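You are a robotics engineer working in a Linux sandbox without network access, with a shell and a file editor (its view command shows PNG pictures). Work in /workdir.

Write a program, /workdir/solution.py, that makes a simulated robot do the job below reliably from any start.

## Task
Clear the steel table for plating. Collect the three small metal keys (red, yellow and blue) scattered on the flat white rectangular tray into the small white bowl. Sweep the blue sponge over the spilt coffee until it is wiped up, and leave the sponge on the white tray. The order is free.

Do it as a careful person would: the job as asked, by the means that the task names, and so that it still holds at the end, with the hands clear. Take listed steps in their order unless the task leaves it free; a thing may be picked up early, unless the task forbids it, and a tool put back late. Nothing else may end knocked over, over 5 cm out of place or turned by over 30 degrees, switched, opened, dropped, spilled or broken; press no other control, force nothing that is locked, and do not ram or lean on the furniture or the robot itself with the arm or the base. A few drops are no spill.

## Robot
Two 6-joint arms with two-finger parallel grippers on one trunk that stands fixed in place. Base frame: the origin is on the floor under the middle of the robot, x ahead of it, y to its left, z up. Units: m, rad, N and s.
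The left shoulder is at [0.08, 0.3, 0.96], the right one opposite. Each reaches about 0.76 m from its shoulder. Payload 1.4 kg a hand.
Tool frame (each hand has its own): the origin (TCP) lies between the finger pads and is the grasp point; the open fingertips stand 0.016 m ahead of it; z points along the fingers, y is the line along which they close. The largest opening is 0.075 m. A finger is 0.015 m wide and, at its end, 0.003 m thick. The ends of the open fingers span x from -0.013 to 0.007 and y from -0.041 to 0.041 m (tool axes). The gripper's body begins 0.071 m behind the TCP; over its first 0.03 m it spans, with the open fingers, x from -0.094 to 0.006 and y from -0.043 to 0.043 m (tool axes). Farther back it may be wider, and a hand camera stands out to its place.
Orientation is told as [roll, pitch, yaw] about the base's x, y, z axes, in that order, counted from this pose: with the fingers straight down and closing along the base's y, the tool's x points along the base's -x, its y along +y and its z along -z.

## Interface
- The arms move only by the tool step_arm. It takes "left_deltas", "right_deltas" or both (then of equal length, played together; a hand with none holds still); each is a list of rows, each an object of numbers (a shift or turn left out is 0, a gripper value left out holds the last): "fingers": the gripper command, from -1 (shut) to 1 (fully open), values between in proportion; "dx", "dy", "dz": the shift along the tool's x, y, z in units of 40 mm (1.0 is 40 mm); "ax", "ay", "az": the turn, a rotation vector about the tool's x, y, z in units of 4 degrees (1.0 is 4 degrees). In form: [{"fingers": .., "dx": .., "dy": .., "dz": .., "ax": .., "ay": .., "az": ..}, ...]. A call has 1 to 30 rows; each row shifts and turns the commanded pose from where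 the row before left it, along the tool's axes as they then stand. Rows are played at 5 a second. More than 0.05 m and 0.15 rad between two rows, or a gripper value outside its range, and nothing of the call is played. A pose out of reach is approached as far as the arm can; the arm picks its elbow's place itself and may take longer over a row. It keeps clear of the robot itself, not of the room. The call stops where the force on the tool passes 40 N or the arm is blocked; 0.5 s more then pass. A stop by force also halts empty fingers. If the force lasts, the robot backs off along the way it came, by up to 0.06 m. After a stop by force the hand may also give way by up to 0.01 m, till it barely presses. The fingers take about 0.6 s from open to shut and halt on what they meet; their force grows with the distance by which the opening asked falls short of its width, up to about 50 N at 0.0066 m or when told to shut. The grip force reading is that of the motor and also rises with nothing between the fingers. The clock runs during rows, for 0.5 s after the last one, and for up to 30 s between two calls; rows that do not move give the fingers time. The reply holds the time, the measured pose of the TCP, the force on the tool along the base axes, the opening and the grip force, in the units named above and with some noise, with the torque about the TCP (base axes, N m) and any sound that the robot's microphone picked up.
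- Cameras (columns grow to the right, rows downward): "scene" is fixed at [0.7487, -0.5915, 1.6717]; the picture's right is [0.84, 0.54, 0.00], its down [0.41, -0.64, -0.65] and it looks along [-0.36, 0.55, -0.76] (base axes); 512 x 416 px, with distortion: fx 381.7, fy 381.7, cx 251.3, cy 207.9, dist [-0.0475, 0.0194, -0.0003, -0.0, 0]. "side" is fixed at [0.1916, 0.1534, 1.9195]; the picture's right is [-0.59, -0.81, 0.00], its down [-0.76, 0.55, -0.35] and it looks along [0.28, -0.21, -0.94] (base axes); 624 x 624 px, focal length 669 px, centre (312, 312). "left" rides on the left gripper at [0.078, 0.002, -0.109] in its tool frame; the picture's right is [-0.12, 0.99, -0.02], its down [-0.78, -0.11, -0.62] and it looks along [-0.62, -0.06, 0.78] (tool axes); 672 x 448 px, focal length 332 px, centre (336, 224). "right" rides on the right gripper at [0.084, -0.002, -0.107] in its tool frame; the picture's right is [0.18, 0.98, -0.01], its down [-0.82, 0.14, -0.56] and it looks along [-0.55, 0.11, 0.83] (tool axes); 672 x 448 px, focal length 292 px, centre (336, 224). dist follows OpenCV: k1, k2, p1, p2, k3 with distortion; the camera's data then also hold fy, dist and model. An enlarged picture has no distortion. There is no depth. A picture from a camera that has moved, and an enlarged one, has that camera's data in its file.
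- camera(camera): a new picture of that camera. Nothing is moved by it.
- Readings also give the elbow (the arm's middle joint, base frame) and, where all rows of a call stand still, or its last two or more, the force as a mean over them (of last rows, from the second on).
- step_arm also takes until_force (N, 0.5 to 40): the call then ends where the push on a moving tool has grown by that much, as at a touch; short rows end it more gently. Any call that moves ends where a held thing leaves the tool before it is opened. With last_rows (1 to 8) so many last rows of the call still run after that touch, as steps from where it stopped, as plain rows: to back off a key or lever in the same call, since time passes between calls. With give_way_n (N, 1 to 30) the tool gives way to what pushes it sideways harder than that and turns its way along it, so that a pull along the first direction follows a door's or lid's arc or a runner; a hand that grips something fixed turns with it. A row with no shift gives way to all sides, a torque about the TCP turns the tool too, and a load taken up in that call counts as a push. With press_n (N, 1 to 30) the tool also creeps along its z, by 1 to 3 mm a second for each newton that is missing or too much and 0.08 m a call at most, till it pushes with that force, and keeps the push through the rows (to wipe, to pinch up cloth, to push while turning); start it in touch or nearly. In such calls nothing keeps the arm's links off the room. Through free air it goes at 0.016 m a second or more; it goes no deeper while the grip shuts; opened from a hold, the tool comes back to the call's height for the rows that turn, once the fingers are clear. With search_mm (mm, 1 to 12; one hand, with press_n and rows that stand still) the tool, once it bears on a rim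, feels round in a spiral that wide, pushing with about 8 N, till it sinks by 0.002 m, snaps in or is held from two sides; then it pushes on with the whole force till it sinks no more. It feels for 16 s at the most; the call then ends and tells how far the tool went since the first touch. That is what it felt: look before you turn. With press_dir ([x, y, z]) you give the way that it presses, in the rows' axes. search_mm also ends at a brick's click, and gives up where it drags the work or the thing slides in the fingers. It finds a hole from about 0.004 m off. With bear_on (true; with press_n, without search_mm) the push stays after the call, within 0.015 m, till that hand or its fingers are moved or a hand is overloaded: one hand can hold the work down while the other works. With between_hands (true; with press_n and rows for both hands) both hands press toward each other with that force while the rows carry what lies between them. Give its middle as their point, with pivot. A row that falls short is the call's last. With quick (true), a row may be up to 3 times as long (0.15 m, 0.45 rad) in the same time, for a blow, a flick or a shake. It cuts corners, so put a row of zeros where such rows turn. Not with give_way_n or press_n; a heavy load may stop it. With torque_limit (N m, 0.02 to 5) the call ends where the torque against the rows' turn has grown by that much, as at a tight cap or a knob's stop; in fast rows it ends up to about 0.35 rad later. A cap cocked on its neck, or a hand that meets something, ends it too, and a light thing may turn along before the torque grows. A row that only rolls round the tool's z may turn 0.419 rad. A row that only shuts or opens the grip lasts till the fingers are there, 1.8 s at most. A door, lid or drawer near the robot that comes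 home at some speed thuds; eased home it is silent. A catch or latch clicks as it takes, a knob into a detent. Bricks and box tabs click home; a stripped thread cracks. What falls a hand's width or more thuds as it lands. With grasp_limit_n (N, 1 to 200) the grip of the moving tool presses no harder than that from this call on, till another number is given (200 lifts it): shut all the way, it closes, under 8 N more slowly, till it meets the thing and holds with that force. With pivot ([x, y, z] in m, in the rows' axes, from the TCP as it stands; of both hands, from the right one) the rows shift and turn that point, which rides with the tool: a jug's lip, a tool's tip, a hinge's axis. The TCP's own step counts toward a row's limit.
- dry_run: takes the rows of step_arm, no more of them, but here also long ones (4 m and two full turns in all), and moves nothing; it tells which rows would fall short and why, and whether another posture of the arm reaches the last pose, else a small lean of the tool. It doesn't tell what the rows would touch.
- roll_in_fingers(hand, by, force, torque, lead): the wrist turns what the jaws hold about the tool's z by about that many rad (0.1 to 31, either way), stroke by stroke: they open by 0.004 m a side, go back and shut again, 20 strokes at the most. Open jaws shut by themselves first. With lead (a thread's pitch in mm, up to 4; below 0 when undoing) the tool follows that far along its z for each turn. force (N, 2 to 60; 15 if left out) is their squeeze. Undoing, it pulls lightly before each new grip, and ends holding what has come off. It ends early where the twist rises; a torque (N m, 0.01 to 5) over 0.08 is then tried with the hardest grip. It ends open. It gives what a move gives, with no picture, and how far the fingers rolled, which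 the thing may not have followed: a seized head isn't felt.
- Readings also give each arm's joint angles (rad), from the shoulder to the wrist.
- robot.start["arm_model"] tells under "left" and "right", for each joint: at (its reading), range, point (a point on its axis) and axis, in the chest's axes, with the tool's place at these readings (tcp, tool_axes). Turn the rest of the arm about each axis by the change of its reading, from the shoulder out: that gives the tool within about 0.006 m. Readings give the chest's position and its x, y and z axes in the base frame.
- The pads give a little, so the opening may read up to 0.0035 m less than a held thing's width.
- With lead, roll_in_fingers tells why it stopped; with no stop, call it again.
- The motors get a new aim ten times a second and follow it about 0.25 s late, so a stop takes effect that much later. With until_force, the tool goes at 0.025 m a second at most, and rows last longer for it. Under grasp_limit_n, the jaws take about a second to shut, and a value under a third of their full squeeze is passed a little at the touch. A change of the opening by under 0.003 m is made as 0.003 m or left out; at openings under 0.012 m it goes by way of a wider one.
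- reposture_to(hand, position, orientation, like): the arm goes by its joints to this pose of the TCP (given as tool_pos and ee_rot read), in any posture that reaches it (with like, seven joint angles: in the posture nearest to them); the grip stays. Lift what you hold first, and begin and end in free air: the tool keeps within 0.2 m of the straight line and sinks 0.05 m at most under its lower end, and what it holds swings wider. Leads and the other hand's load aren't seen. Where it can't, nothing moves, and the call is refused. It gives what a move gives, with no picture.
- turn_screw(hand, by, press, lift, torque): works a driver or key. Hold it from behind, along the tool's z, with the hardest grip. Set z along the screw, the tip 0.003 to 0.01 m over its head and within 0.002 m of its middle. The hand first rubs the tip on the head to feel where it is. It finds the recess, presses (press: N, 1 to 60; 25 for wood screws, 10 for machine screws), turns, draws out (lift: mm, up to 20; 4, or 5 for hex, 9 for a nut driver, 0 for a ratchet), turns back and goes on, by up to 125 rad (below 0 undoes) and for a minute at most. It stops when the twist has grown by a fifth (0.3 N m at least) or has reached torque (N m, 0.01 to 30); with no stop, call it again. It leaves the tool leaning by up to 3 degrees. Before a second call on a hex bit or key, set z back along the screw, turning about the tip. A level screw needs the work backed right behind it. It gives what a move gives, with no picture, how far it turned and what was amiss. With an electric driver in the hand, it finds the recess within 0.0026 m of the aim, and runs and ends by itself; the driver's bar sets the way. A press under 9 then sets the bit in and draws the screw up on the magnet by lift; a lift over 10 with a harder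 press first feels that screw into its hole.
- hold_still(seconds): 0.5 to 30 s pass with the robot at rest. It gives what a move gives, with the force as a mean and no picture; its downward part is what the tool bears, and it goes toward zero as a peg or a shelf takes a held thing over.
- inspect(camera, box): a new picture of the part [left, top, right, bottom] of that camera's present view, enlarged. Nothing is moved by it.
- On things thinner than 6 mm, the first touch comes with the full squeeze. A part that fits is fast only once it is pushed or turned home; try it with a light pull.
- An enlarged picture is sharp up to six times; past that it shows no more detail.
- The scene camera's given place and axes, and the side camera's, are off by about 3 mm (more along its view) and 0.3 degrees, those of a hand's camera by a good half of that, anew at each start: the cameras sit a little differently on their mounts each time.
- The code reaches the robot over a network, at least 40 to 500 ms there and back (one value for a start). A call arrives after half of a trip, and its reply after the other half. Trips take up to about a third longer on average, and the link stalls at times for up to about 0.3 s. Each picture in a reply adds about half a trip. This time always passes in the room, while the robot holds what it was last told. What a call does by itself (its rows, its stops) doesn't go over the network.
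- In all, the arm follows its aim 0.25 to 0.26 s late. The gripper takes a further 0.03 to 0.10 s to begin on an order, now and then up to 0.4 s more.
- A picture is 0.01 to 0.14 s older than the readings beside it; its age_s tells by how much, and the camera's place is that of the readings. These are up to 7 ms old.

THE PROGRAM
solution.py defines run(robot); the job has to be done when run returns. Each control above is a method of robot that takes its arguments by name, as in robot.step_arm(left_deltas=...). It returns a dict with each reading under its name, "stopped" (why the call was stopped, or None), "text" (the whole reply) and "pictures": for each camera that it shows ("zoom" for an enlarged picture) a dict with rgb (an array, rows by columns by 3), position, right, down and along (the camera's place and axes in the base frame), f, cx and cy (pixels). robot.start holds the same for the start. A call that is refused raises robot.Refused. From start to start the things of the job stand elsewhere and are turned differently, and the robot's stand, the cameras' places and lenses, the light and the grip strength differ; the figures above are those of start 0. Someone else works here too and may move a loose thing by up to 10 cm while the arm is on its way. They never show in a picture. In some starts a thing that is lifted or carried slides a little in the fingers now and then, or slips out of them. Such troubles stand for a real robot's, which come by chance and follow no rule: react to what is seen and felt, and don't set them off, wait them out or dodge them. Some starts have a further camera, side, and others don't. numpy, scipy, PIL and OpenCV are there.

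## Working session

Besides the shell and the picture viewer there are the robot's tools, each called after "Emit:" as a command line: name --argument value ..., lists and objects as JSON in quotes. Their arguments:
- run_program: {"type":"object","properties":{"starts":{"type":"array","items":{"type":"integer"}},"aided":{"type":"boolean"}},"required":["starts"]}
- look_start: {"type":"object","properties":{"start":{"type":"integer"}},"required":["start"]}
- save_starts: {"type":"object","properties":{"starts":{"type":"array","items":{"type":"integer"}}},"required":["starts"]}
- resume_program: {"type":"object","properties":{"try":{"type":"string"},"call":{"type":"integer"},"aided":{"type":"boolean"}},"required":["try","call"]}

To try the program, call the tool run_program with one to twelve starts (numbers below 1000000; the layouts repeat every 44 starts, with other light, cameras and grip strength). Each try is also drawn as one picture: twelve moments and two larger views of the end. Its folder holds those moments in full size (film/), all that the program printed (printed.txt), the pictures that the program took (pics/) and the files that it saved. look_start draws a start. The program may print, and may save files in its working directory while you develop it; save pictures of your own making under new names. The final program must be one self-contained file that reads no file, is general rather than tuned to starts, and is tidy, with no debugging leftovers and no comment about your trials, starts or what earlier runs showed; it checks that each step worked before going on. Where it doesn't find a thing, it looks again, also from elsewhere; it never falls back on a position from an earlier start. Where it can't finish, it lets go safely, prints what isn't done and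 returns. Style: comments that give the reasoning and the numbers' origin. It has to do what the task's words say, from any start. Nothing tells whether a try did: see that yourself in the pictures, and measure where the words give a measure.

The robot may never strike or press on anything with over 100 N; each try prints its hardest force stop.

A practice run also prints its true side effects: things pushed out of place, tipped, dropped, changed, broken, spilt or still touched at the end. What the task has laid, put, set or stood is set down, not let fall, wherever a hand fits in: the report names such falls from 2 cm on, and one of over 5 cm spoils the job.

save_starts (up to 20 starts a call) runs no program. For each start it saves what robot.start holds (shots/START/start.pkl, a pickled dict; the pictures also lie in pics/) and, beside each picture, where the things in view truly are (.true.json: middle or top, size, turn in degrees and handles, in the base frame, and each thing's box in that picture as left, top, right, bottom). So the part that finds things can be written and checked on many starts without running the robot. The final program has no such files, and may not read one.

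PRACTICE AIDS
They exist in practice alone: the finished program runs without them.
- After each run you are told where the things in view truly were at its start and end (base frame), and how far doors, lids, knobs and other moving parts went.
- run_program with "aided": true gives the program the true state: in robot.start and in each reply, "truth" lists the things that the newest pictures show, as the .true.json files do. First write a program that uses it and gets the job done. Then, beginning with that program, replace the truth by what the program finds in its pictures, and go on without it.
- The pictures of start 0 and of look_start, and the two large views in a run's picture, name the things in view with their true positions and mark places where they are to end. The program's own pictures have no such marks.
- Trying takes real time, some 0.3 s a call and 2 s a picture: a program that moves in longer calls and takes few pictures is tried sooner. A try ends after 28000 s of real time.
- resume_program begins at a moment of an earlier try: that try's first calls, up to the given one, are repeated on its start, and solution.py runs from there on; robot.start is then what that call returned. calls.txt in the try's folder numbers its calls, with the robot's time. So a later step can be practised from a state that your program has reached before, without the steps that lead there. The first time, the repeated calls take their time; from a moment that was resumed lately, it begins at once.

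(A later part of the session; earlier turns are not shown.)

```bash
cd /workdir; cat src/p2_vision.py
```

```text
# ------------------------------------------------------------------ pictures

def ramp(x, low, high):
    return np.clip((x - low) / (high - low), 0, 1)


def white_of(rgb):
    """A camera's colour cast: steel, floor and robot are grey and fill its view."""
    pixels = rgb[::3, ::3].reshape(-1, 3).astype(np.float32)
    top = pixels.max(1)
    grey = pixels[(top > 45) & (top < 248) & (np.ptp(pixels, axis=1) < 0.3 * top)]
    if not len(grey):
        return np.ones(3, np.float32)
    return np.median(grey / grey.mean(1, keepdims=True), 0)


class Picture:
    """One picture with its camera, freed of the colour cast."""

    def __init__(self, camera, data, white):
        self.camera = camera
        self.p = np.array(data["position"], float)
        self.R = np.stack([data["right"], data["down"], data["along"]], 1)
        self.f = np.array([data["f"], data.get("fy", data["f"])])
        self.centre = np.array([data["cx"], data["cy"]]) - 0.5  # pixel middles
        self.dist = np.array(data.get("dist", np.zeros(5)), float)
        rgb = cv2.GaussianBlur(data["rgb"].astype(np.float32), (0, 0), 0.8)
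        # All channels are cut at one level, so that overexposed steel stays grey.
        self.rgb = np.minimum(rgb / white, 255 / white.max()).astype(np.float32)
        self.hue, self.saturation, self.value = cv2.split(
            cv2.cvtColor(self.rgb, cv2.COLOR_RGB2HSV))
        self.clear = np.ones(self.hue.shape, np.float32)  # 0 where the view is blocked

    def project(self, points):
        """Pixels of points, and the pixels per metre at each."""
        d = (points - self.p) @ self.R
        depth = np.maximum(d[..., 2:], 0.005)
        xy = d[..., :2] / depth
        r2 = np.minimum((xy**2).sum(-1, keepdims=True), 1.5)
        xy = xy * (1 + self.dist[0] * r2 + self.dist[1] * r2**2)
        return self.centre + self.f * xy, self.f[0] / depth[..., 0]

    def tint(self, hue, spread, low, high):
        """From 0 to 1: how far each pixel has this hue, saturated from `low` up."""
        off = np.abs(wrap(self.hue - hue, 360))
        return (ramp(off, spread + 5, spread - 5) * ramp(self.saturation, low, high)
                * ramp(self.value, 20, 40)).astype(np.float32)

    def hide(self, corners, radius):
        """Mask the convex hull of balls round these corners."""
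        if ((corners - self.p) @ self.R[:, 2]).min() > 0.01:
            pixels, scale = self.project(corners)
            circle = level(np.arange(12) * np.pi / 6)[:, None, :2] * radius
            outline = np.clip(pixels + circle * scale[:, None], -2e4, 2e4).reshape(-1, 2)
            cv2.fillConvexPoly(self.clear, cv2.convexHull(outline.astype(np.int32)), 0)

    def shows(self, points):
        """For each point, whether it is in the frame and not hidden."""
        return sample(self.clear, self.project(np.atleast_2d(points))[0][None])[0] > 0.9


def sample(image, pixels):
    return cv2.remap(image, np.clip(pixels, -1e4, 1e4).astype(np.float32), None, cv2.INTER_LINEAR)


class TopView:
    """A square of a horizontal plane, resampled from a picture; rows run along x."""

    def __init__(self, picture, centre, radius, step):
        count = int(radius / step)
        ticks = np.arange(-count, count + 1) * step
        x, y = np.meshgrid(ticks, ticks, indexing="ij")
        self.points = centre + np.stack([x, y, 0 * x], -1)
        self.pixels, scale = picture.project(self.points)
        self.blur = np.clip(0.35 * step * scale[count, count], 0.1, 2.0)
        self.clear = sample(picture.clear, self.pixels) > 0.9

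    def of(self, image):
        return sample(cv2.GaussianBlur(image, (0, 0), self.blur), self.pixels)


def correlate(image, kernel):
    return cv2.filter2D(image.astype(np.float32), -1, kernel.astype(np.float32),
                        borderType=cv2.BORDER_CONSTANT)


def disc(radius):
    return cv2.getStructuringElement(cv2.MORPH_ELLIPSE, (2 * radius + 1, 2 * radius + 1))


def ring_round(mask, inner, outer):
    mask = mask.astype(np.uint8)
    return cv2.dilate(mask, disc(outer)) > cv2.dilate(mask, disc(inner))


def peak_along(score):
    """Per row: the place of the highest score, to a fraction of a column, and that score."""
    at = np.clip(score.argmax(1), 1, score.shape[1] - 2)
    a, b, c = (score[np.arange(len(score)), at + k] for k in (-1, 0, 1))
    return at + np.clip(0.5 * (c - a) / np.maximum(2 * b - a - c, 1e-6), -1, 1), b


# -------------------------------------------------------------------- shapes

def box(x, y, z, rounding=0.0):
    """A rounded box: the middles of its eight corner balls, and their radius."""
    spans = [(low + rounding, high - rounding) for low, high in (x, y, z)]
    return np.array(list(itertools.product(*spans))), rounding


def filled(corners, step):
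    """Points at most `step` apart throughout a part with eight corners."""
    points = corners.reshape(2, 2, 2, 3)
    for _ in range(3):
        count = int(length(points[1] - points[0]).max() / step) + 2
        points = np.moveaxis(np.linspace(points[0], points[1], count), 0, 2)
    return points.reshape(-1, 3)


class Solid:
    """A coloured thing of convex parts, known by its silhouette."""

    def __init__(self, parts, tints, step, period, roughness, ragged=()):
        self.parts, self.tints, self.ragged = parts, tints, list(ragged)
        self.step, self.period, self.roughness = step, period, roughness
        self.yaws = np.arange(0, period, rad(7.5))
        self.height = parts[0][0][:, 2].mean()
        self.radius = max(length(c[:, :2]).max() + r for c, r in parts)
        self.points = np.vstack([filled(c + r * np.sign(c - c.mean(0)), self.radius / 8)
                                 for c, r in parts])
        self.width = np.ptp(self.points[:, 1])

    def on_edge(self):
        """The same thing, rolled onto its long narrow side."""
        parts, ragged = ([((c - UP * self.height) @ about(0, np.pi / 2) + UP * self.width / 2, r)
                          for c, r in some] for some in (self.parts, self.ragged))
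        return Solid(parts, self.tints, self.step, self.period, self.roughness, ragged)

    def distance(self, local):
        return np.min([length(local - np.clip(local, c.min(0), c.max(0))) - r
                       for c, r in self.parts + self.ragged], 0)

    def layers(self, picture, view):
        return [view.of(picture.tint(*tint)) * view.clear for tint in self.tints]

    def kernels(self, yaw, sight):
        """Per part: its colour inside the silhouette counts for, round it against."""
        half = int(1.5 * self.radius / self.step) + 6
        masks = []
        for corners, rounding in self.parts:
            points = corners @ about(2, yaw).T
            points = points[:, :2] - (points[:, 2:] - self.height) * sight[:2] / min(sight[2], -0.3)
            cells = np.round(points[:, ::-1] / self.step + half).astype(np.int32)
            mask = np.zeros((2 * half + 1,) * 2, np.uint8)
            cv2.fillConvexPoly(mask, cv2.convexHull(cells), 1)
            masks.append(cv2.dilate(mask, disc(int(rounding / self.step))) > 0)
        rings = [ring_round(mask, 1, 4) & ~np.any(masks, 0) for mask in masks]
        shares = np.sqrt([mask.sum() for mask in masks])
        return [share / shares.sum() * (mask / mask.sum() - ring / ring.sum())
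                for share, mask, ring in zip(shares, masks, rings)]

    def silhouette(self, picture, p, R):
        """Points every 2 mm: on the body, in the picture, the way outward, and their part."""
        hulls, found = [], []
        for corners, rounding in self.parts + self.ragged:
            pixels, scale = picture.project(placed(corners, p, R))
            order = cv2.convexHull(pixels.astype(np.float32), returnPoints=False)[:, 0]
            along = unit(np.roll(pixels[order], -1, 0) - pixels[order])
            normals = np.stack([along[:, 1], -along[:, 0]], 1)
            bounds = (normals * pixels[order]).sum(1) + (rounding + 0.001) * scale[order]
            hulls.append((corners[order], normals, bounds))
        for index, (_, rounding) in enumerate(self.parts):
            corners, normals, _ = hulls[index]
            for a, b, normal in zip(corners, np.roll(corners, -1, 0), normals):
                count = int(length(b - a) / 0.002) + 1
                body = a + (b - a) * (np.arange(count)[:, None] + 0.5) / count
                pixels, scale = picture.project(placed(body, p, R))
                pixels = pixels + normal * rounding * scale[:, None]
                free = np.ones(count, bool)
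                for _, other_normals, bounds in hulls[:index] + hulls[index + 1:]:
                    free &= (pixels @ other_normals.T - bounds).max(1) > 1
                found.append((body[free], pixels[free], np.tile(normal, (free.sum(), 1)),
                              np.full(free.sum(), index)))
        return [np.concatenate(column) for column in zip(*found)]

    def inside(self, picture):
        """Per part: how far each pixel has its colour."""
        return [picture.tint(*tint) for tint in self.tints]

    def edges(self, picture, p, R, reach):
        """Per outline point: how many pixels farther out the picture shows the edge."""
        body, pixels, normals, part = self.silhouette(picture, p, R)
        limit = np.minimum(reach * picture.project(placed(body, p, R))[1] + 2, 60)
        count = int(limit.max()) + 3
        ticks = np.arange(-count, count + 1)
        line = pixels[:, None] + ticks[:, None] * normals[:, None]
        inside = np.choose(part[:, None], [sample(tint, line) for tint in self.inside(picture)])
        rgb, clear = sample(picture.rgb, line), sample(picture.clear, line) > 0.9
        clear = clear[:, :-6] & clear[:, 6:]
        # The edge is the steepest change of colour across which the tint is lost.
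        score = length(rgb[:, 4:-2] - rgb[:, 2:-4]) * ramp(inside[:, :-6] - inside[:, 6:], 0, 0.8)
        at, strength = peak_along(score * clear * (np.abs(ticks[3:-3]) < limit[:, None]))
        return body, normals, at + ticks[3], clear[:, count - 3], strength > 3


def finger(side, gap, stations):
    """Corners of one finger in tool axes, at the given rows of FINGER."""
    return np.array([(x, side * (gap / 2 + y), z) for z, back, front, thickness in FINGER[stations]
                     for x in (back, front) for y in (0, thickness)])


class FingerTips(Solid):
    """The dark ends of the two fingers, in tool axes."""

    def __init__(self, gap):
        super().__init__([(finger(side, gap, [0, 1]), 0.0) for side in (-1, 1)], [], 0, 0, 0.0003)

    def inside(self, picture):
        darkest = cv2.erode(picture.value, disc(5))
        return [ramp(picture.value - darkest, 50, 15) * (darkest < 110)] * 2


class Rim:
    """A white thing on bright steel, known by its rim: a rectangle with round corners."""

    def __init__(self, half_x, half_y, corner, wall):
        """`wall` is its section, from the foot up: how far outside the rim, and how high."""
        self.wall, height = np.array(wall), wall[-1][1] + 0.002
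        self.core, self.corner = np.array([half_x, half_y]) - corner, corner
        self.height, self.period = height, np.pi if self.core.any() else rad(1)
        self.yaws = np.arange(0, self.period, rad(2))
        self.radius, self.step, self.roughness = length(self.core) + corner, 0.002, 0.0012
        angles = (np.arange(72) + 0.5) * np.pi / 36
        loop = level(angles) * corner + np.sign(level(angles)) * [*self.core, 0]
        loop = np.vstack([loop, loop[:1]])
        run = np.r_[0, np.cumsum(length(np.diff(loop, axis=0)))]
        ticks = np.linspace(0, run[-1], int(run[-1] / 0.003), endpoint=False)
        self.points = np.stack([np.interp(ticks, run, c) for c in loop.T], 1) + UP * height
        self.normals = np.cross(unit(np.roll(self.points, -1, 0) - np.roll(self.points, 1, 0)), UP)

    def beyond(self, local):
        """How far points lie outside the rim's line, seen from above."""
        d = np.abs(local[..., :2]) - self.core
        return length(np.maximum(d, 0)) + np.minimum(d.max(-1), 0) - self.corner

    def distance(self, local):
        """The room under a flaring wall counts as wall, since the hand comes from above."""
        beyond = self.beyond(local)
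        section = np.stack([beyond, np.maximum(local[..., 2], np.interp(beyond, *self.wall.T))], -1)
        gaps = []
        for start, run in zip(self.wall, np.diff(self.wall, axis=0)):
            along = np.clip((section - start) @ run / (run @ run), 0, 1)
            gaps.append(length(section - start - along[..., None] * run))
        return np.min(gaps, 0) - 0.0025

    def layers(self, picture, view):
        """Directions (as doubled angles) of edges and of thin light lines, faint or strong."""
        shade = np.log(view.of(picture.rgb).mean(2) + 10)
        gx, gy = np.gradient(shade)
        xx, yy, xy = (cv2.Sobel(shade, -1, *order) / 4 for order in ((0, 2), (2, 0), (1, 1)))
        clear = cv2.erode(view.clear.astype(np.uint8), disc(2))
        # The streaks of brushed steel stay under about 1 % and so count for little.
        edge = 0.5 * clear / (gx**2 + gy**2 + 0.012**2)
        line = 0.8 * clear * (xx + yy < 0) / np.sqrt((xx - yy)**2 + 4 * xy**2 + 0.025**2)
        return [cv2.GaussianBlur(layer, (0, 0), 0.7) for layer in
                ((gx**2 - gy**2) * edge - (xx - yy) * line, 2 * gx * gy * edge - 2 * xy * line)]

    def kernels(self, yaw, sight):
        half = int(self.radius / self.step) + 2
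        cells = np.round((self.points @ about(2, yaw).T)[:, :2] / self.step).astype(int) + half
        angles = 2 * (heading_of(self.normals) + yaw)
        kernels = np.zeros((2, 2 * half + 1, 2 * half + 1))
        for kernel, values in zip(kernels, (np.cos(angles), np.sin(angles))):
            np.add.at(kernel, tuple(cells.T), values / len(cells))
        return kernels

    def edges(self, picture, p, R, reach):
        """As Solid.edges; the rim's top is a line lighter than the shade 3 mm to either side."""
        step, side = 0.0005, 6
        count = int((reach + 0.001) / step) + side
        ticks = np.arange(-count, count + 1) * step
        across = self.points[:, None] + ticks[:, None] * self.normals[:, None]
        line = picture.project(p + across @ R.T)[0]
        shade = cv2.GaussianBlur(np.log(sample(picture.rgb, line).mean(2) + 10), (0, 0), 1.2)
        clear = sample(picture.clear, line) > 0.9
        clear = clear[:, :-2 * side] & clear[:, 2 * side:]
        rises = [np.clip(shade[:, side:-side] - beside, -0.1, 0.1) for beside
                 in (shade[:, :-2 * side], shade[:, 2 * side:])]
        score = (rises[0] + rises[1] + 2 * np.minimum(*rises)) * clear
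        at, strength = peak_along(cv2.GaussianBlur(score, (7, 1), 1.5))
        along = unit(np.roll(line[:, count], -1, 0) - np.roll(line[:, count], 1, 0))
        normals = np.stack([along[:, 1], -along[:, 0]], 1)
        per_tick = ((line[:, count + 1] - line[:, count]) * normals).sum(1)
        return (self.points, normals, (at + side - count) * per_tick,
                clear[:, count - side], strength > 0.015)


def search(picture, shape, centre, radius, count, apart):
    """The likeliest (score, place, yaw) of a shape standing at the height of `centre`."""
    middle = centre + UP * shape.height
    view = TopView(picture, middle, radius + shape.radius, shape.step)
    layers = shape.layers(picture, view)
    best, best_yaw = np.full(view.clear.shape, -1.0), np.zeros(view.clear.shape)
    for yaw in shape.yaws:
        kernels = shape.kernels(yaw, unit(middle - picture.p))
        weights = np.abs(kernels).sum(0)
        # A thing partly out of view is judged by the share that shows.
        share = np.maximum(correlate(view.clear, weights / weights.sum()), 0.3)
        score = sum(map(correlate, layers, kernels)) / np.sqrt(share)
        best_yaw[score > best] = yaw
        best = np.maximum(best, score)
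    best[length(view.points - middle) > radius] = -1
    found = []
    for _ in range(count):
        cell = np.unravel_index(best.argmax(), best.shape)
        found.append((best[cell], view.points[cell] - UP * shape.height, best_yaw[cell]))
        best[length(view.points - view.points[cell]) < apart] = -1
    return found


class Match:
    """A shape's pose fitted to the edges in one picture (robust Gauss-Newton).

    `spread` is the covariance (shift, then turn) of the first guess. `agrees` is
    the share of the outline in free view that has an edge on it, `quality` the same
    but less where most is hidden or the thing is only a speck of pixels, and `weight`
    the inverse covariance of the pose from this picture alone.
    """

    def __init__(self, picture, shape, p, R, spread, reach=0.008):
        self.shape, prior, moved = shape, np.linalg.inv(spread), np.zeros(6)
        for reach in reach * np.array([1, 0.7, 0.5, 0.35, 0.3]):
            body, normals, miss, shown, found = shape.edges(picture, p, R, reach)
            arms = body @ R.T
            pixels, scale = picture.project(p + arms)
            slope = np.stack([((picture.project(p + arms + d)[0] - pixels) * normals).sum(1)
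                              for d in np.eye(3) * 1e-5], 1) / 1e-5
            J = np.hstack([slope, np.cross(arms, slope)])
            noise = np.hypot(0.7, shape.roughness * length(slope))
            step = np.zeros(6)
            for tolerance in (reach * scale, 0.5 * reach * scale, 3 * noise, 2 * noise, 2 * noise):
                rest = miss - J @ step
                # Neighbouring edge points err together: eight count as one. Shade and
                # blur also swell or shrink the whole outline, which tells no distance.
                w = (shown & found) / (1 + (rest / tolerance)**2)**2 / noise**2 / 8
                swell = 0.6 * noise
                gain = J.T * w - np.outer(J.T @ (w * swell), w * swell) / (1 + w @ swell**2)
                step = np.linalg.solve(gain @ J + prior, gain @ miss - prior @ moved)
            p, R, moved = p + step[:3], turn(step[3:]) @ R, moved + step
        rest = miss - J @ step
        self.p, self.R, self.weight, self.pull = p, R, gain @ J, gain @ rest
        near = np.abs(rest) < 2 * noise + 0.0005 * scale
        self.agrees = (shown & found & near).sum() / max(shown.sum(), 1)
        size = np.sqrt(cv2.contourArea(cv2.convexHull(pixels.astype(np.float32))))
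        self.quality = self.agrees * ramp(shown.mean(), 0, 0.6) * ramp(size, 8, 20)


def patches(mask):
    count, labels = cv2.connectedComponents(mask.astype(np.uint8))
    return [labels == k for k in range(1, count)]


def stains(picture, centre, radius):
    """Brown patches of 8 to 80 cm2 with bare steel all round, each as an array of points."""
    view = TopView(picture, centre, radius, STAIN_CELL)
    brown = ((view.of(picture.tint(*COFFEE)) > 0.5) & view.clear).astype(np.uint8)
    brown = cv2.morphologyEx(brown, cv2.MORPH_CLOSE, disc(3))  # over the highlights
    brown = cv2.morphologyEx(brown, cv2.MORPH_OPEN, disc(2))
    saturation, value = view.of(picture.saturation), view.of(picture.value)
    found = []
    for patch in patches(brown):
        if 8e-4 < patch.sum() * STAIN_CELL**2 < 80e-4:
            steel = (saturation < 0.2) & (value > 0.75 * np.median(value[patch])) & view.clear
            if steel[ring_round(patch, 3, 9)].mean() > 0.6:
                found.append(view.points[patch])
    return found


def traces(picture, stain):
    """The points at which a stain still shows, or None if its place is hidden."""
    view = TopView(picture, stain.mean(0), 0.1, STAIN_CELL)
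    place = np.zeros(view.clear.shape, np.uint8)
    cells = np.round((stain - view.points[0, 0])[:, :2] / STAIN_CELL).astype(int)
    place[tuple(np.clip(cells, 0, len(place) - 1).T)] = 1
    clear = cv2.erode(view.clear.astype(np.uint8), disc(2)) > 0
    on, beside, around = (mask & clear for mask in (
        ring_round(place == 0, 1, 7), ring_round(place, 1, 7), ring_round(place, 8, 16)))
    if clear[place > 0].mean() < 0.9 or not around.any():
        return None
    rgb = cv2.GaussianBlur(view.of(picture.rgb), (0, 0), 1.0)
    brown = (rgb[..., 0] - rgb[..., 2]) / (rgb[..., 0] + rgb[..., 2] + 30)
    # Standing coffee measures 0.3. Reflections tinge the steel by up to a tenth of that,
    # but softly, so a far thinner film still shows as a step along the stain's outline.
    spots = (brown > np.percentile(brown[around], 70) + 0.035) & clear
    spots = view.points[spots & (cv2.dilate(place, disc(8)) > 0)]
    if len(spots) * STAIN_CELL**2 > 0.4e-4:
        return spots
    return stain if brown[on].mean() > brown[beside].mean() + 0.004 else stain[:0]


STAIN_CELL = 0.002

# A finger as the hand cameras show it, from its tip back. Each row: z, the least and
# the greatest x there, and the thickness.
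FINGER = np.array([(0.016, -0.005, 0.004, 0.002), (-0.012, -0.024, 0.0075, 0.008),
                   (-0.035, -0.040, 0.010, 0.016), (-0.066, -0.062, 0.014, 0.036)])
LINK_RADIUS = 0.055

# Sizes in metres, as measured on enlarged pictures. A key's origin lies under the
# middle of its head and its x runs along the blade; the blade's teeth are left out.
# A tint is a hue and its spread in degrees, and the saturations at which it begins
# and is full; the spreads leave room for the shifts of colour and light.
KEY_TINTS = {"red key": (0, 24, 0.25, 0.5), "yellow key": (50, 22, 0.2, 0.5),
             "blue key": (215, 28, 0.3, 0.5)}
BRASS, PALE_BLUE, COFFEE = (45, 25, 0.12, 0.35), (200, 45, 0.05, 0.16), (22, 32, 0.17, 0.33)
KEYS = tuple(KEY_TINTS)
HEAD = np.array([0.045, 0.028, 0.0095])
BLADE_END = 0.0625
KEY_MIDDLE = np.array([0.018, 0, HEAD[2] / 2])
SPONGE = np.array([0.11, 0.07, 0.035])
TRAY_FLOOR = 0.004
KEY_PARTS = [box((-HEAD[0] / 2, HEAD[0] / 2), (-HEAD[1] / 2, HEAD[1] / 2), (0, HEAD[2]), 0.003),
             box((0.02, BLADE_END), (-0.0042, 0.0042), (0.0033, 0.006))]
KEY_TEETH = box((0.034, 0.058), (-0.0068, -0.003), (0.0033, 0.006))
SHAPES = {name: Solid(KEY_PARTS, [tint, BRASS], 0.0015, 2 * np.pi, 0.0003, [KEY_TEETH])
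          for name, tint in KEY_TINTS.items()}
SHAPES["sponge"] = Solid([box((-SPONGE[0] / 2, SPONGE[0] / 2), (-SPONGE[1] / 2, SPONGE[1] / 2),
                              (0, SPONGE[2]), 0.004)], [PALE_BLUE], 0.003, np.pi, 0.0012)
ON_EDGE = {name: shape.on_edge() for name, shape in SHAPES.items()}  # as a fall may leave them
SHAPES["tray"] = Rim(0.098, 0.128, 0.012, [(0, -0.01), (0, 0.01)])
SHAPES["bowl"] = Rim(0.0675, 0.0675, 0.0675,
                     [(-0.0675, 0.005), (-0.034, 0.005), (-0.012, 0.024), (0, 0.054)])
```

```bash
cd /workdir; cat src/p3_world.py src/p4_motion.py
```

```text
# -------------------------------------------------------- where everything is

def tool_reading(reply, hand):
    R = Rotation.from_euler("xyz", reply[hand + "_ee_rot"]).as_matrix() @ about(1, np.pi)
    return np.array(reply[hand + "_tool_pos"]), R


def within(frame, pose):
    """A pose in the axes of another."""
    return frame[1].T @ (pose[0] - frame[0]), frame[1].T @ pose[1]


def carried(frame, pose):
    """The reverse of `within`, also for an array of frames."""
    return frame[0] + frame[1] @ pose[0], frame[1] @ pose[1]


def nudged(pose, error):
    return carried(pose, (error[:3], turn(error[3:])))


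def difference(a, b):
    return np.r_[a[0] - b[0], turn_vector(a[1] @ b[1].T)]


class Filter:
    """An iterated Kalman filter whose state is made of named parts."""

    def __init__(self):
        self.slots, self.x, self.P = {}, np.zeros(0), np.zeros((0, 0))

    def __getitem__(self, name):
        return self.x[self.slots[name]]

    def reset(self, name, mean, sigma):
        if name not in self.slots:
            self.slots[name] = slice(len(self.x), len(self.x) + len(sigma))
            self.x, self.P = np.pad(self.x, (0, len(sigma))), np.pad(self.P, (0, len(sigma)))
        slot = self.slots[name]
        self.x[slot], self.P[slot], self.P[:, slot] = mean, 0, 0
        self.loosen(name, sigma)

    def loosen(self, name, sigma):
        self.P[self.slots[name], self.slots[name]] += np.diag(sigma)**2

    def slope(self, function):
        here, columns = function(), []
        for i in range(len(self.x)):
            self.x[i] += 1e-6
            columns.append((function() - here) / 1e-6)
            self.x[i] -= 1e-6
        return here, np.stack(columns, 1)

    def update(self, miss, weight, pull=0.0, gate=np.inf):
        """Bring miss() toward zero, unless that takes more than `gate` standard deviations."""
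        before = self.x.copy()
        for _ in range(3):
            rest, H = self.slope(miss)
            spread = H @ self.P @ H.T
            damping = np.linalg.inv(np.eye(len(H)) + weight @ spread)
            push = damping @ (pull - weight @ (rest + H @ (before - self.x)))
            self.x = before + self.P @ H.T @ push
        if push @ spread @ push > gate**2:
            self.x = before
            return False
        self.P = self.P - self.P @ H.T @ damping @ weight @ H @ self.P
        self.P = (self.P + self.P.T) / 2
        return True


# Standard deviations of the x, y, height, two tilts and yaw of a thing newly found:
# when it lies flat, and when it may rest on a rim or on another thing.
FLAT = np.array([0.05, 0.05, 0.0003, 0.003, 0.003, 0.5])
ASLANT = np.array([0.05, 0.05, 0.005, 0.08, 0.08, 0.5])
# What play in the joints adds to a hand's pose from one move to the next.
PLAY = np.r_[[0.0008] * 3, [rad(0.25)] * 3]


class World(Filter):
    """The table's height, the things, and the errors of both arms and of all cameras.

    A hand is up to 15 mm and 7 degrees from where its motors say, far too much for a
    key. Every thing seen in any picture corrects one common estimate, so each arm is
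    calibrated by its own camera as it works.
    """

    def __init__(self, start):
        super().__init__()
        self.kinematics = {hand: Kinematics(start, hand) for hand in HANDS}
        self.white = {name: white_of(data["rgb"]) for name, data in start["pictures"].items()}
        self.cameras = {name: Picture(name, data, self.white[name])
                        for name, data in start["pictures"].items()}
        self.mounts = {name: (picture.p, picture.R) for name, picture in self.cameras.items()}
        self.fixed = [name for name in ("scene", "side") if name in self.cameras]
        self.joints, self.gap, self.squeeze = {}, {}, {}
        self.shapes = dict(SHAPES)
        self.standing = set()  # the things whose place on the table or the tray is known
        self.load = {}  # per hand: the thing that it holds, and its pose in the tool's axes
        self.read(start)
        # A kitchen table's height is only the first guess.
        self.reset("table", 0.88, [0.02])
        for name in self.cameras:
            share = 0.6 if name in HANDS else 1.0
            self.reset((name, "mount"), 0, share * np.r_[0.0035, 0.0035, 0.007, [rad(0.35)] * 3])
        for hand in HANDS:
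            self.mounts[hand] = within(tool_reading(start, hand), self.mounts[hand])
            self.reset((hand, "joints"), 0, rad([1, 1, 1.5, 3, 3, 3]))
            self.reset((hand, "foot"), 0, [0.01] * 3)
            self.reset((hand, "tool"), 0, [0.002] * 3 + [rad(0.3)] * 3)
            self.reset((hand, "play"), 0, PLAY)

    def read(self, reply):
        for hand in HANDS:
            self.joints[hand] = self.kinematics[hand].joints(*tool_reading(reply, hand))
            self.gap[hand] = reply[hand + "_finger_gap"]
            self.squeeze[hand] = reply[hand + "_finger_force"]

    @property
    def table(self):
        return self["table"][0]

    def tool(self, hand, q=None):
        """The true tool pose at these motor angles (the present ones if left out)."""
        q = self.joints[hand] if q is None else q
        p, R = self.kinematics[hand].pose(q + self[hand, "joints"])
        return nudged((p + self[hand, "foot"], R), self[hand, "tool"] + self[hand, "play"])

    def motors(self, hand, p, R, spare=0.06):
        """The motor angles for true tool poses, and whether `spare` rad remain at each joint."""
        p, R = nudged((p, R), -self[hand, "tool"] - self[hand, "play"])
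        arm = self.kinematics[hand]
        q = arm.joints(p - self[hand, "foot"], R) - self[hand, "joints"]
        return q, ((q > arm.low + spare) & (q < arm.high - spare)).all(-1)

    def camera_pose(self, name):
        mount = nudged(self.mounts[name], self[name, "mount"])
        return carried(self.tool(name), mount) if name in HANDS else mount

    def pose(self, name):
        x, y, z, roll, pitch, yaw = self[name]
        return np.array([x, y, z + self.table]), turn([roll, pitch, 0]) @ about(2, yaw)

    def upright(self, name):
        return self.place(name), about(2, self[name][5])

    def place(self, name):
        return self.pose(name)[0]

    def floor(self, p):
        """The point under p on the tray, or beside the tray on the table."""
        on_tray = "tray" in self.standing and self.beyond("tray", p) < 0
        return np.array([p[0], p[1], self.table + TRAY_FLOOR * on_tray])

    def put(self, name, p, yaw):
        """Begin a thing's estimate anew. A key or the sponge may lie aslant on another thing."""
        loose = isinstance(SHAPES[name], Solid)
        p = self.floor(p) if loose else np.r_[p[:2], self.table]
        points = placed(self.shapes[name].points, p, about(2, yaw))
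        aslant = loose and self.clearance(points[None], name)[0] < 0.001
        self.reset(name, [*(p - UP * self.table), 0, 0, yaw], ASLANT if aslant else FLAT)

    def clearance(self, points, but):
        """Per set of points: its least distance from the things on the table, but for one."""
        gaps = [np.ones(len(points))]
        for name in self.standing - {but}:
            p, R = self.pose(name)
            if length(points[:, 0] - p).min() < SHAPES[name].radius + 0.25:
                gaps.append(self.shapes[name].distance((points - p) @ R).min(1))
        return np.min(gaps, 0)

    def beyond(self, name, points):
        """How far points lie outside the rim of the tray or the bowl."""
        p, R = self.pose(name)
        return SHAPES[name].beyond((points - p) @ R)

    def hand_parts(self, hand, gap):
        """Convex parts of a hand, by their corners in tool axes."""
        parts = [finger(side, gap, [k, k + 1]) for k in range(3) for side in (-1, 1)]
        x, y, z = self.mounts[hand][0]
        camera = box((x - 0.012, x + 0.026), (y - 0.016, y + 0.016), (z - 0.03, z + 0.006))
        stalk = box((-0.02, x), (y - 0.014, y + 0.014), (z - 0.025, z))
        rail = box((-0.094, 0.01), np.array([-1, 1]) * max(0.048, gap / 2 + 0.036), (-0.1, -0.066))
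        motor = box((-0.076, -0.012), (-0.032, 0.032), (-0.19, -0.1))
        return parts + [corners for corners, _ in (rail, motor, stalk, camera)]

    def aim(self, picture, at=None):
        """Give a picture its estimated pose, and mask what the robot and its loads hide.

        If the thing that it is aimed at lies behind the bowl, the bowl is masked too.
        """
        picture.p, picture.R = self.camera_pose(picture.camera)
        picture.clear[:] = 1
        if at and "bowl" in self.standing:
            to_thing, to_bowl = (length((self.place(n) - picture.p)[:2]) for n in (at, "bowl"))
            if to_thing > to_bowl:
                rim = SHAPES["bowl"].points
                picture.hide(placed(np.vstack([rim, rim * [0.5, 0.5, 0]]), *self.pose("bowl")), 0)
        for hand in HANDS:
            tool, margin = self.tool(hand), 0.002 if hand == picture.camera else 0.008
            parts = [(placed(corners, *tool), margin)
                     for corners in self.hand_parts(hand, self.gap[hand])]
            if hand in self.load:
                name, grip = self.load[hand]
                parts += [(placed(corners, *carried(tool, grip)), rounding + 0.004)
                          for corners, rounding in self.shapes[name].parts]
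            chain = self.kinematics[hand].chain(self.joints[hand] + self[hand, "joints"])
            parts += [(chain[k:k + 2], LINK_RADIUS) for k in range(len(chain) - 1)]
            for part in parts:
                picture.hide(*part)
        return picture

    def seen_from(self, picture, pose):
        """Where a pose would seem to be, to a picture that keeps its present aim."""
        return carried((picture.p, picture.R), within(self.camera_pose(picture.camera), pose))

    def find(self, picture, name, radius):
        """The best match of a thing within `radius` of its last place, if it is a good one."""
        pose = self.pose(name)
        self.aim(picture, name)
        H = self.slope(lambda: difference(self.seen_from(picture, self.pose(name)), pose))[1]
        spread = H @ self.P @ H.T
        radius += 3 * np.sqrt(min(np.trace(spread[:3, :3]), 0.02**2))
        # An unsure camera may show the thing larger or smaller: try it in steps of 12 %.
        rung = 0.12 * abs(picture.p[2] - pose[0][2])
        rungs = min(int(3 * np.sqrt(spread[2, 2]) / rung), 4)
        spread += np.diag(FLAT)**2
        best = Match(picture, self.shapes[name], *pose, spread)
        # A thing seldom stands on edge, so that has to be the better match by a margin.
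        for shape, margin in ((SHAPES[name], 0), (ON_EDGE.get(name), 0.12)):
            if shape and best.quality < 0.85:
                found = [hit for k in range(-rungs, rungs + 1) for hit
                         in search(picture, shape, pose[0] + UP * k * rung, radius, 3, 0.012)]
                least = max(best.quality, 0.6) + margin
                for score, p, yaw in sorted(found, key=lambda hit: -hit[0])[:4]:
                    match = score > 0.25 and Match(picture, shape, p, about(2, yaw), spread)
                    if match and match.quality > max(least, best.quality):
                        best = match
        return best if best.quality > 0.6 else None

    def see(self, picture, name, radius=0.12):
        """Correct the estimate by one thing in one picture; tells whether it was there."""
        match = self.find(picture, name, radius)
        if match is None:
            return False
        yaw, period = heading_of(match.R[:, 0]), SHAPES[name].period
        self[name][5] += period * np.round((yaw - self[name][5]) / period)

        def miss():
            return difference(self.seen_from(picture, self.pose(name)), (match.p, match.R))

        if not (name in self.standing and match.shape is self.shapes[name]
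                and self.update(miss, match.weight, match.pull, gate=4.5)):
            # The thing is new, or no error of arm or camera explains this: it has been moved.
            if match.quality < 0.7:
                return False
            self.shapes[name] = match.shape
            self.put(name, match.p, yaw)
            if not self.update(miss, match.weight, match.pull, gate=6):
                return False
        self.standing.add(name)
        return True

    def gone(self, picture, name):
        """Whether a picture shows the place of a key or the sponge, and not its colour there."""
        points = placed(filled(self.shapes[name].parts[0][0], 0.005), *self.pose(name))
        shown = self.aim(picture, name).shows(points)
        tint = sample(SHAPES[name].inside(picture)[0], picture.project(points)[0][None])[0]
        return shown.mean() > 0.4 and tint[shown].mean() < 0.3

    def see_fingers(self, picture):
        """The fingertips in a hand's own picture tell how its camera sits on its bracket."""
        hand = picture.camera
        picture.p, picture.R = self.camera_pose(hand)
        picture.clear[:] = 1
        match = Match(picture, FingerTips(self.gap[hand]), *self.tool(hand),
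                      np.diag([0.002] * 3 + [0.003] * 3)**2, reach=0.005)
        if match.agrees > 0.5:
            self.update(lambda: difference(self.seen_from(picture, self.tool(hand)),
                                           (match.p, match.R)),
                        match.weight / 4, match.pull / 4, gate=4.5)


# -------------------------------------------------------------------- moving

OPEN = 0.075
# Hand and load cross the table this high: over the bowl and the stacked plates
# (65 mm), with room for the arm's sag.
CROSSING = 0.08
# The sponge has only the tray's rim to cross, so it stays low and can't fall far.
SPONGE_CROSSING = 0.04
FAST, SLOW = 0.028, 0.008  # metres a row
# Friction stops the tool up to this far short of its goal. The soft arm presses with
# about 0.7 N for each millimetre more that it is sent into something.
FRICTION = 0.008


class Arm:
    """Drives one arm along paths of motor angles, which it sends as rows of step_arm."""

    def __init__(self, robot, world, hand):
        self.robot, self.world, self.hand = robot, world, hand
        self.kinematics = world.kinematics[hand]
        self.gap, self.goal, self.trim = world.gap[hand], world.joints[hand], np.zeros(6)
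        self.command = self.kinematics.pose(self.goal)
        self.source = None  # the motor angles at which it picked up its load
        # At home the hand is drawn in and up from where it began, clear of the table.
        swing = self.goal[0]
        self.home = self.kinematics.joints(self.kinematics.foot + 0.24 * level(swing) + 0.06 * UP,
                                           attitude(swing, rad(10)))

    def pose(self, q=None):
        return self.world.tool(self.hand, q)

    def radial(self, p):
        """The distance and the heading of a place from this arm's foot."""
        d = p - self.kinematics.foot
        return length(d[..., :2]), heading_of(d)

    def tilt_for(self, p):
        """The least tilt of the hand with which it reaches a place."""
        tilts = rad(np.arange(0, 76))
        reached = self.world.motors(self.hand, p, attitude(self.radial(p)[1], tilts))[1]
        return tilts[reached].min(initial=tilts[-1])

    def holds(self):
        """Whether the load is still there: the fingers squeeze, yet aren't shut."""
        return (self.hand in self.world.load and self.world.gap[self.hand] > 0.002
                and self.world.squeeze[self.hand] > 2.5)

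    def has_sponge(self):
        return self.hand in self.world.load and self.world.load[self.hand][0] == "sponge"

    def row(self, q, gap):
        pose = self.kinematics.pose(q)
        shift, R = within(self.command, pose)
        self.command = pose
        values = [*(shift / 0.04), *(turn_vector(R) / rad(4)), np.clip(2 * gap / OPEN - 1, -1, 1)]
        return dict(zip(("dx", "dy", "dz", "ax", "ay", "az", "fingers"),
                        np.round(values, 7).tolist()))

    def play(self, path, gaps):
        """One row for each set of motor angles; any stop but a false alarm is a Trouble."""
        path = np.clip(path, self.kinematics.low, self.kinematics.high)
        self.world.reset((self.hand, "play"), 0.8 * self.world[self.hand, "play"], PLAY)
        done = 0
        while done < len(path):
            part = path[done:done + 30]
            rows = [self.row(q, gap) for q, gap in zip(part, gaps[done:])]
            reply = self.robot.step_arm(**{self.hand + "_deltas": rows})
            self.world.read(reply)
            why = reply["stopped"] or "".join(name for name in reply if "out of reach" in name)
            if not why:
                done += len(part)
                continue
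            # After a stop the robot takes the measured pose as the commanded one.
            here = self.world.joints[self.hand]
            self.command = self.kinematics.pose(here)
            if "left the tool" not in why or not self.holds():
                self.goal, self.trim = here, np.zeros(6)
                raise Trouble(f"the {self.hand} arm {why}")
            # A sponge that gives in the grip is taken for lost.
            done += max(length(part - here).argmin(), 1)

    def go(self, *goals, pace=FAST, rest=1):
        """Move through sets of motor angles, then `rest` rows for the arm to catch up."""
        path = []
        for goal in goals:
            way = length(difference(self.pose(goal), self.pose(self.goal)).reshape(2, 3))
            # A turn counts by how far it swings the wrist, 0.25 m from the TCP.
            count = int(max(way[0], 0.25 * way[1], 0.2 * np.abs(goal - self.goal).max()) / pace)
            path += list(np.linspace(self.goal, goal, count + 2)[1:] + self.trim)
            self.goal = goal
        path += path[-1:] * rest
        self.play(path, [self.gap] * len(path))

    def set_gap(self, gap):
        """Work the fingers by 8 mm a row: at full speed they flick light things away."""
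        now, self.gap = self.world.gap[self.hand], min(gap, OPEN)
        gaps = np.linspace(now, self.gap, int(abs(self.gap - now) / 0.008) + 2)[1:]
        self.play([self.goal + self.trim] * len(gaps), gaps)

    def lag(self):
        """From the goal to where the TCP has got."""
        return self.pose()[0] - self.pose(self.goal)[0]

    def settle(self, across=0.0015, height=0.005, tries=4):
        """Friction leaves the joints short of their goal: aim past it by what is missing."""
        for _ in range(tries):
            if length(self.lag()[:2]) < across and abs(self.lag()[2]) < height:
                break
            self.trim = np.clip(self.trim + self.goal - self.world.joints[self.hand], -0.04, 0.04)
            self.go(self.goal, rest=0)

    def touch_down(self, goal):
        """Sink until something bears the hand, and tell how far over the goal that is."""
        depth, height = 0.003, np.inf
        for _ in range(3):
            self.go(self.raised(goal, -depth), pace=SLOW)
            before, height = height, self.pose()[0][2] - self.pose(goal)[0][2]
            if height < 0.0025 or height > before - 0.001:
                break
            depth = min(depth + height + 0.002, 2 * FRICTION)
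        return height

    def ease(self):
        """After a touch, take back most of the push."""
        here = self.world.joints[self.hand]
        self.goal, self.trim = here, 0.35 * (self.goal + self.trim - here)

    def raised(self, q, height):
        """The TCP straight up by `height`; a stretched arm has to tilt the hand for that."""
        p, R = self.pose(q)
        R = turn(np.outer(rad(np.arange(0, 30, 0.5)), np.cross(level(q[0]), UP))) @ R
        options, reached = self.world.motors(self.hand, p + UP * height, R, 0.02)
        by_shoulder = q - np.eye(6)[1] * height / self.radial(p)[0]
        return options[reached][0] if reached.any() else by_shoulder

    def lowest(self, q=None):
        """The height over the table of the lowest point of the hand and its load."""
        points = self.world.hand_parts(self.hand, self.world.gap[self.hand])
        if self.hand in self.world.load:
            name, grip = self.world.load[self.hand]
            points.append(placed(SHAPES[name].points, *grip))
        return placed(np.vstack(points), *self.pose(q))[:, 2].min() - self.world.table

    def above(self, q):
        height = SPONGE_CROSSING if self.has_sponge() else CROSSING
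        for _ in range(3):
            missing = height - self.lowest(q)
            if missing < 0.002:
                break
            q = self.raised(q, missing)
        return q

    def between(self, low, high):
        """Motor angles every 25 mm on the straight way up from one set toward another."""
        rise = self.pose(high)[0][2] - self.pose(low)[0][2]
        return [self.raised(low, h) for h in np.arange(0.025, rise - 0.01, 0.025)]

    def lift(self):
        top = self.above(self.goal)
        self.go(*self.between(self.goal, top), top, pace=2 * SLOW)

    def lower(self, goal, pace):
        self.go(*self.between(goal, self.goal)[::-1], goal, pace=pace)

    def travel(self, goal):
        """Up, across and, if the goal lies lower, down to it."""
        count = int(np.abs(goal - self.goal).max() / 0.2) + 2
        across = [self.above(q) for q in np.linspace(self.goal, goal, count)]
        self.goal, self.trim = self.goal + self.trim, np.zeros(6)
        self.go(*self.between(self.goal, across[0]), *across,
                *self.between(goal, across[-1])[::-1], goal)

    def go_home(self):
        """Out of the way. A load could slip out, so it is kept over the table."""
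        if self.holds():
            self.travel(self.above(self.source))
        elif self.goal is not self.home:
            self.travel(self.home)

    def view_of(self, p):
        """Motor angles at which the hand's camera looks down on a place, past the fingers."""
        heading = self.radial(p)[1]
        for short in np.arange(0.06, 0.6, 0.01):
            tcp = np.r_[(p - short * level(heading))[:2], self.world.table + 0.11]
            tilt = max(self.tilt_for(tcp), rad(12))
            if tilt < rad(35):
                break
        q, reached = self.world.motors(self.hand, tcp, attitude(heading, tilt))
        return q if reached else self.home
```

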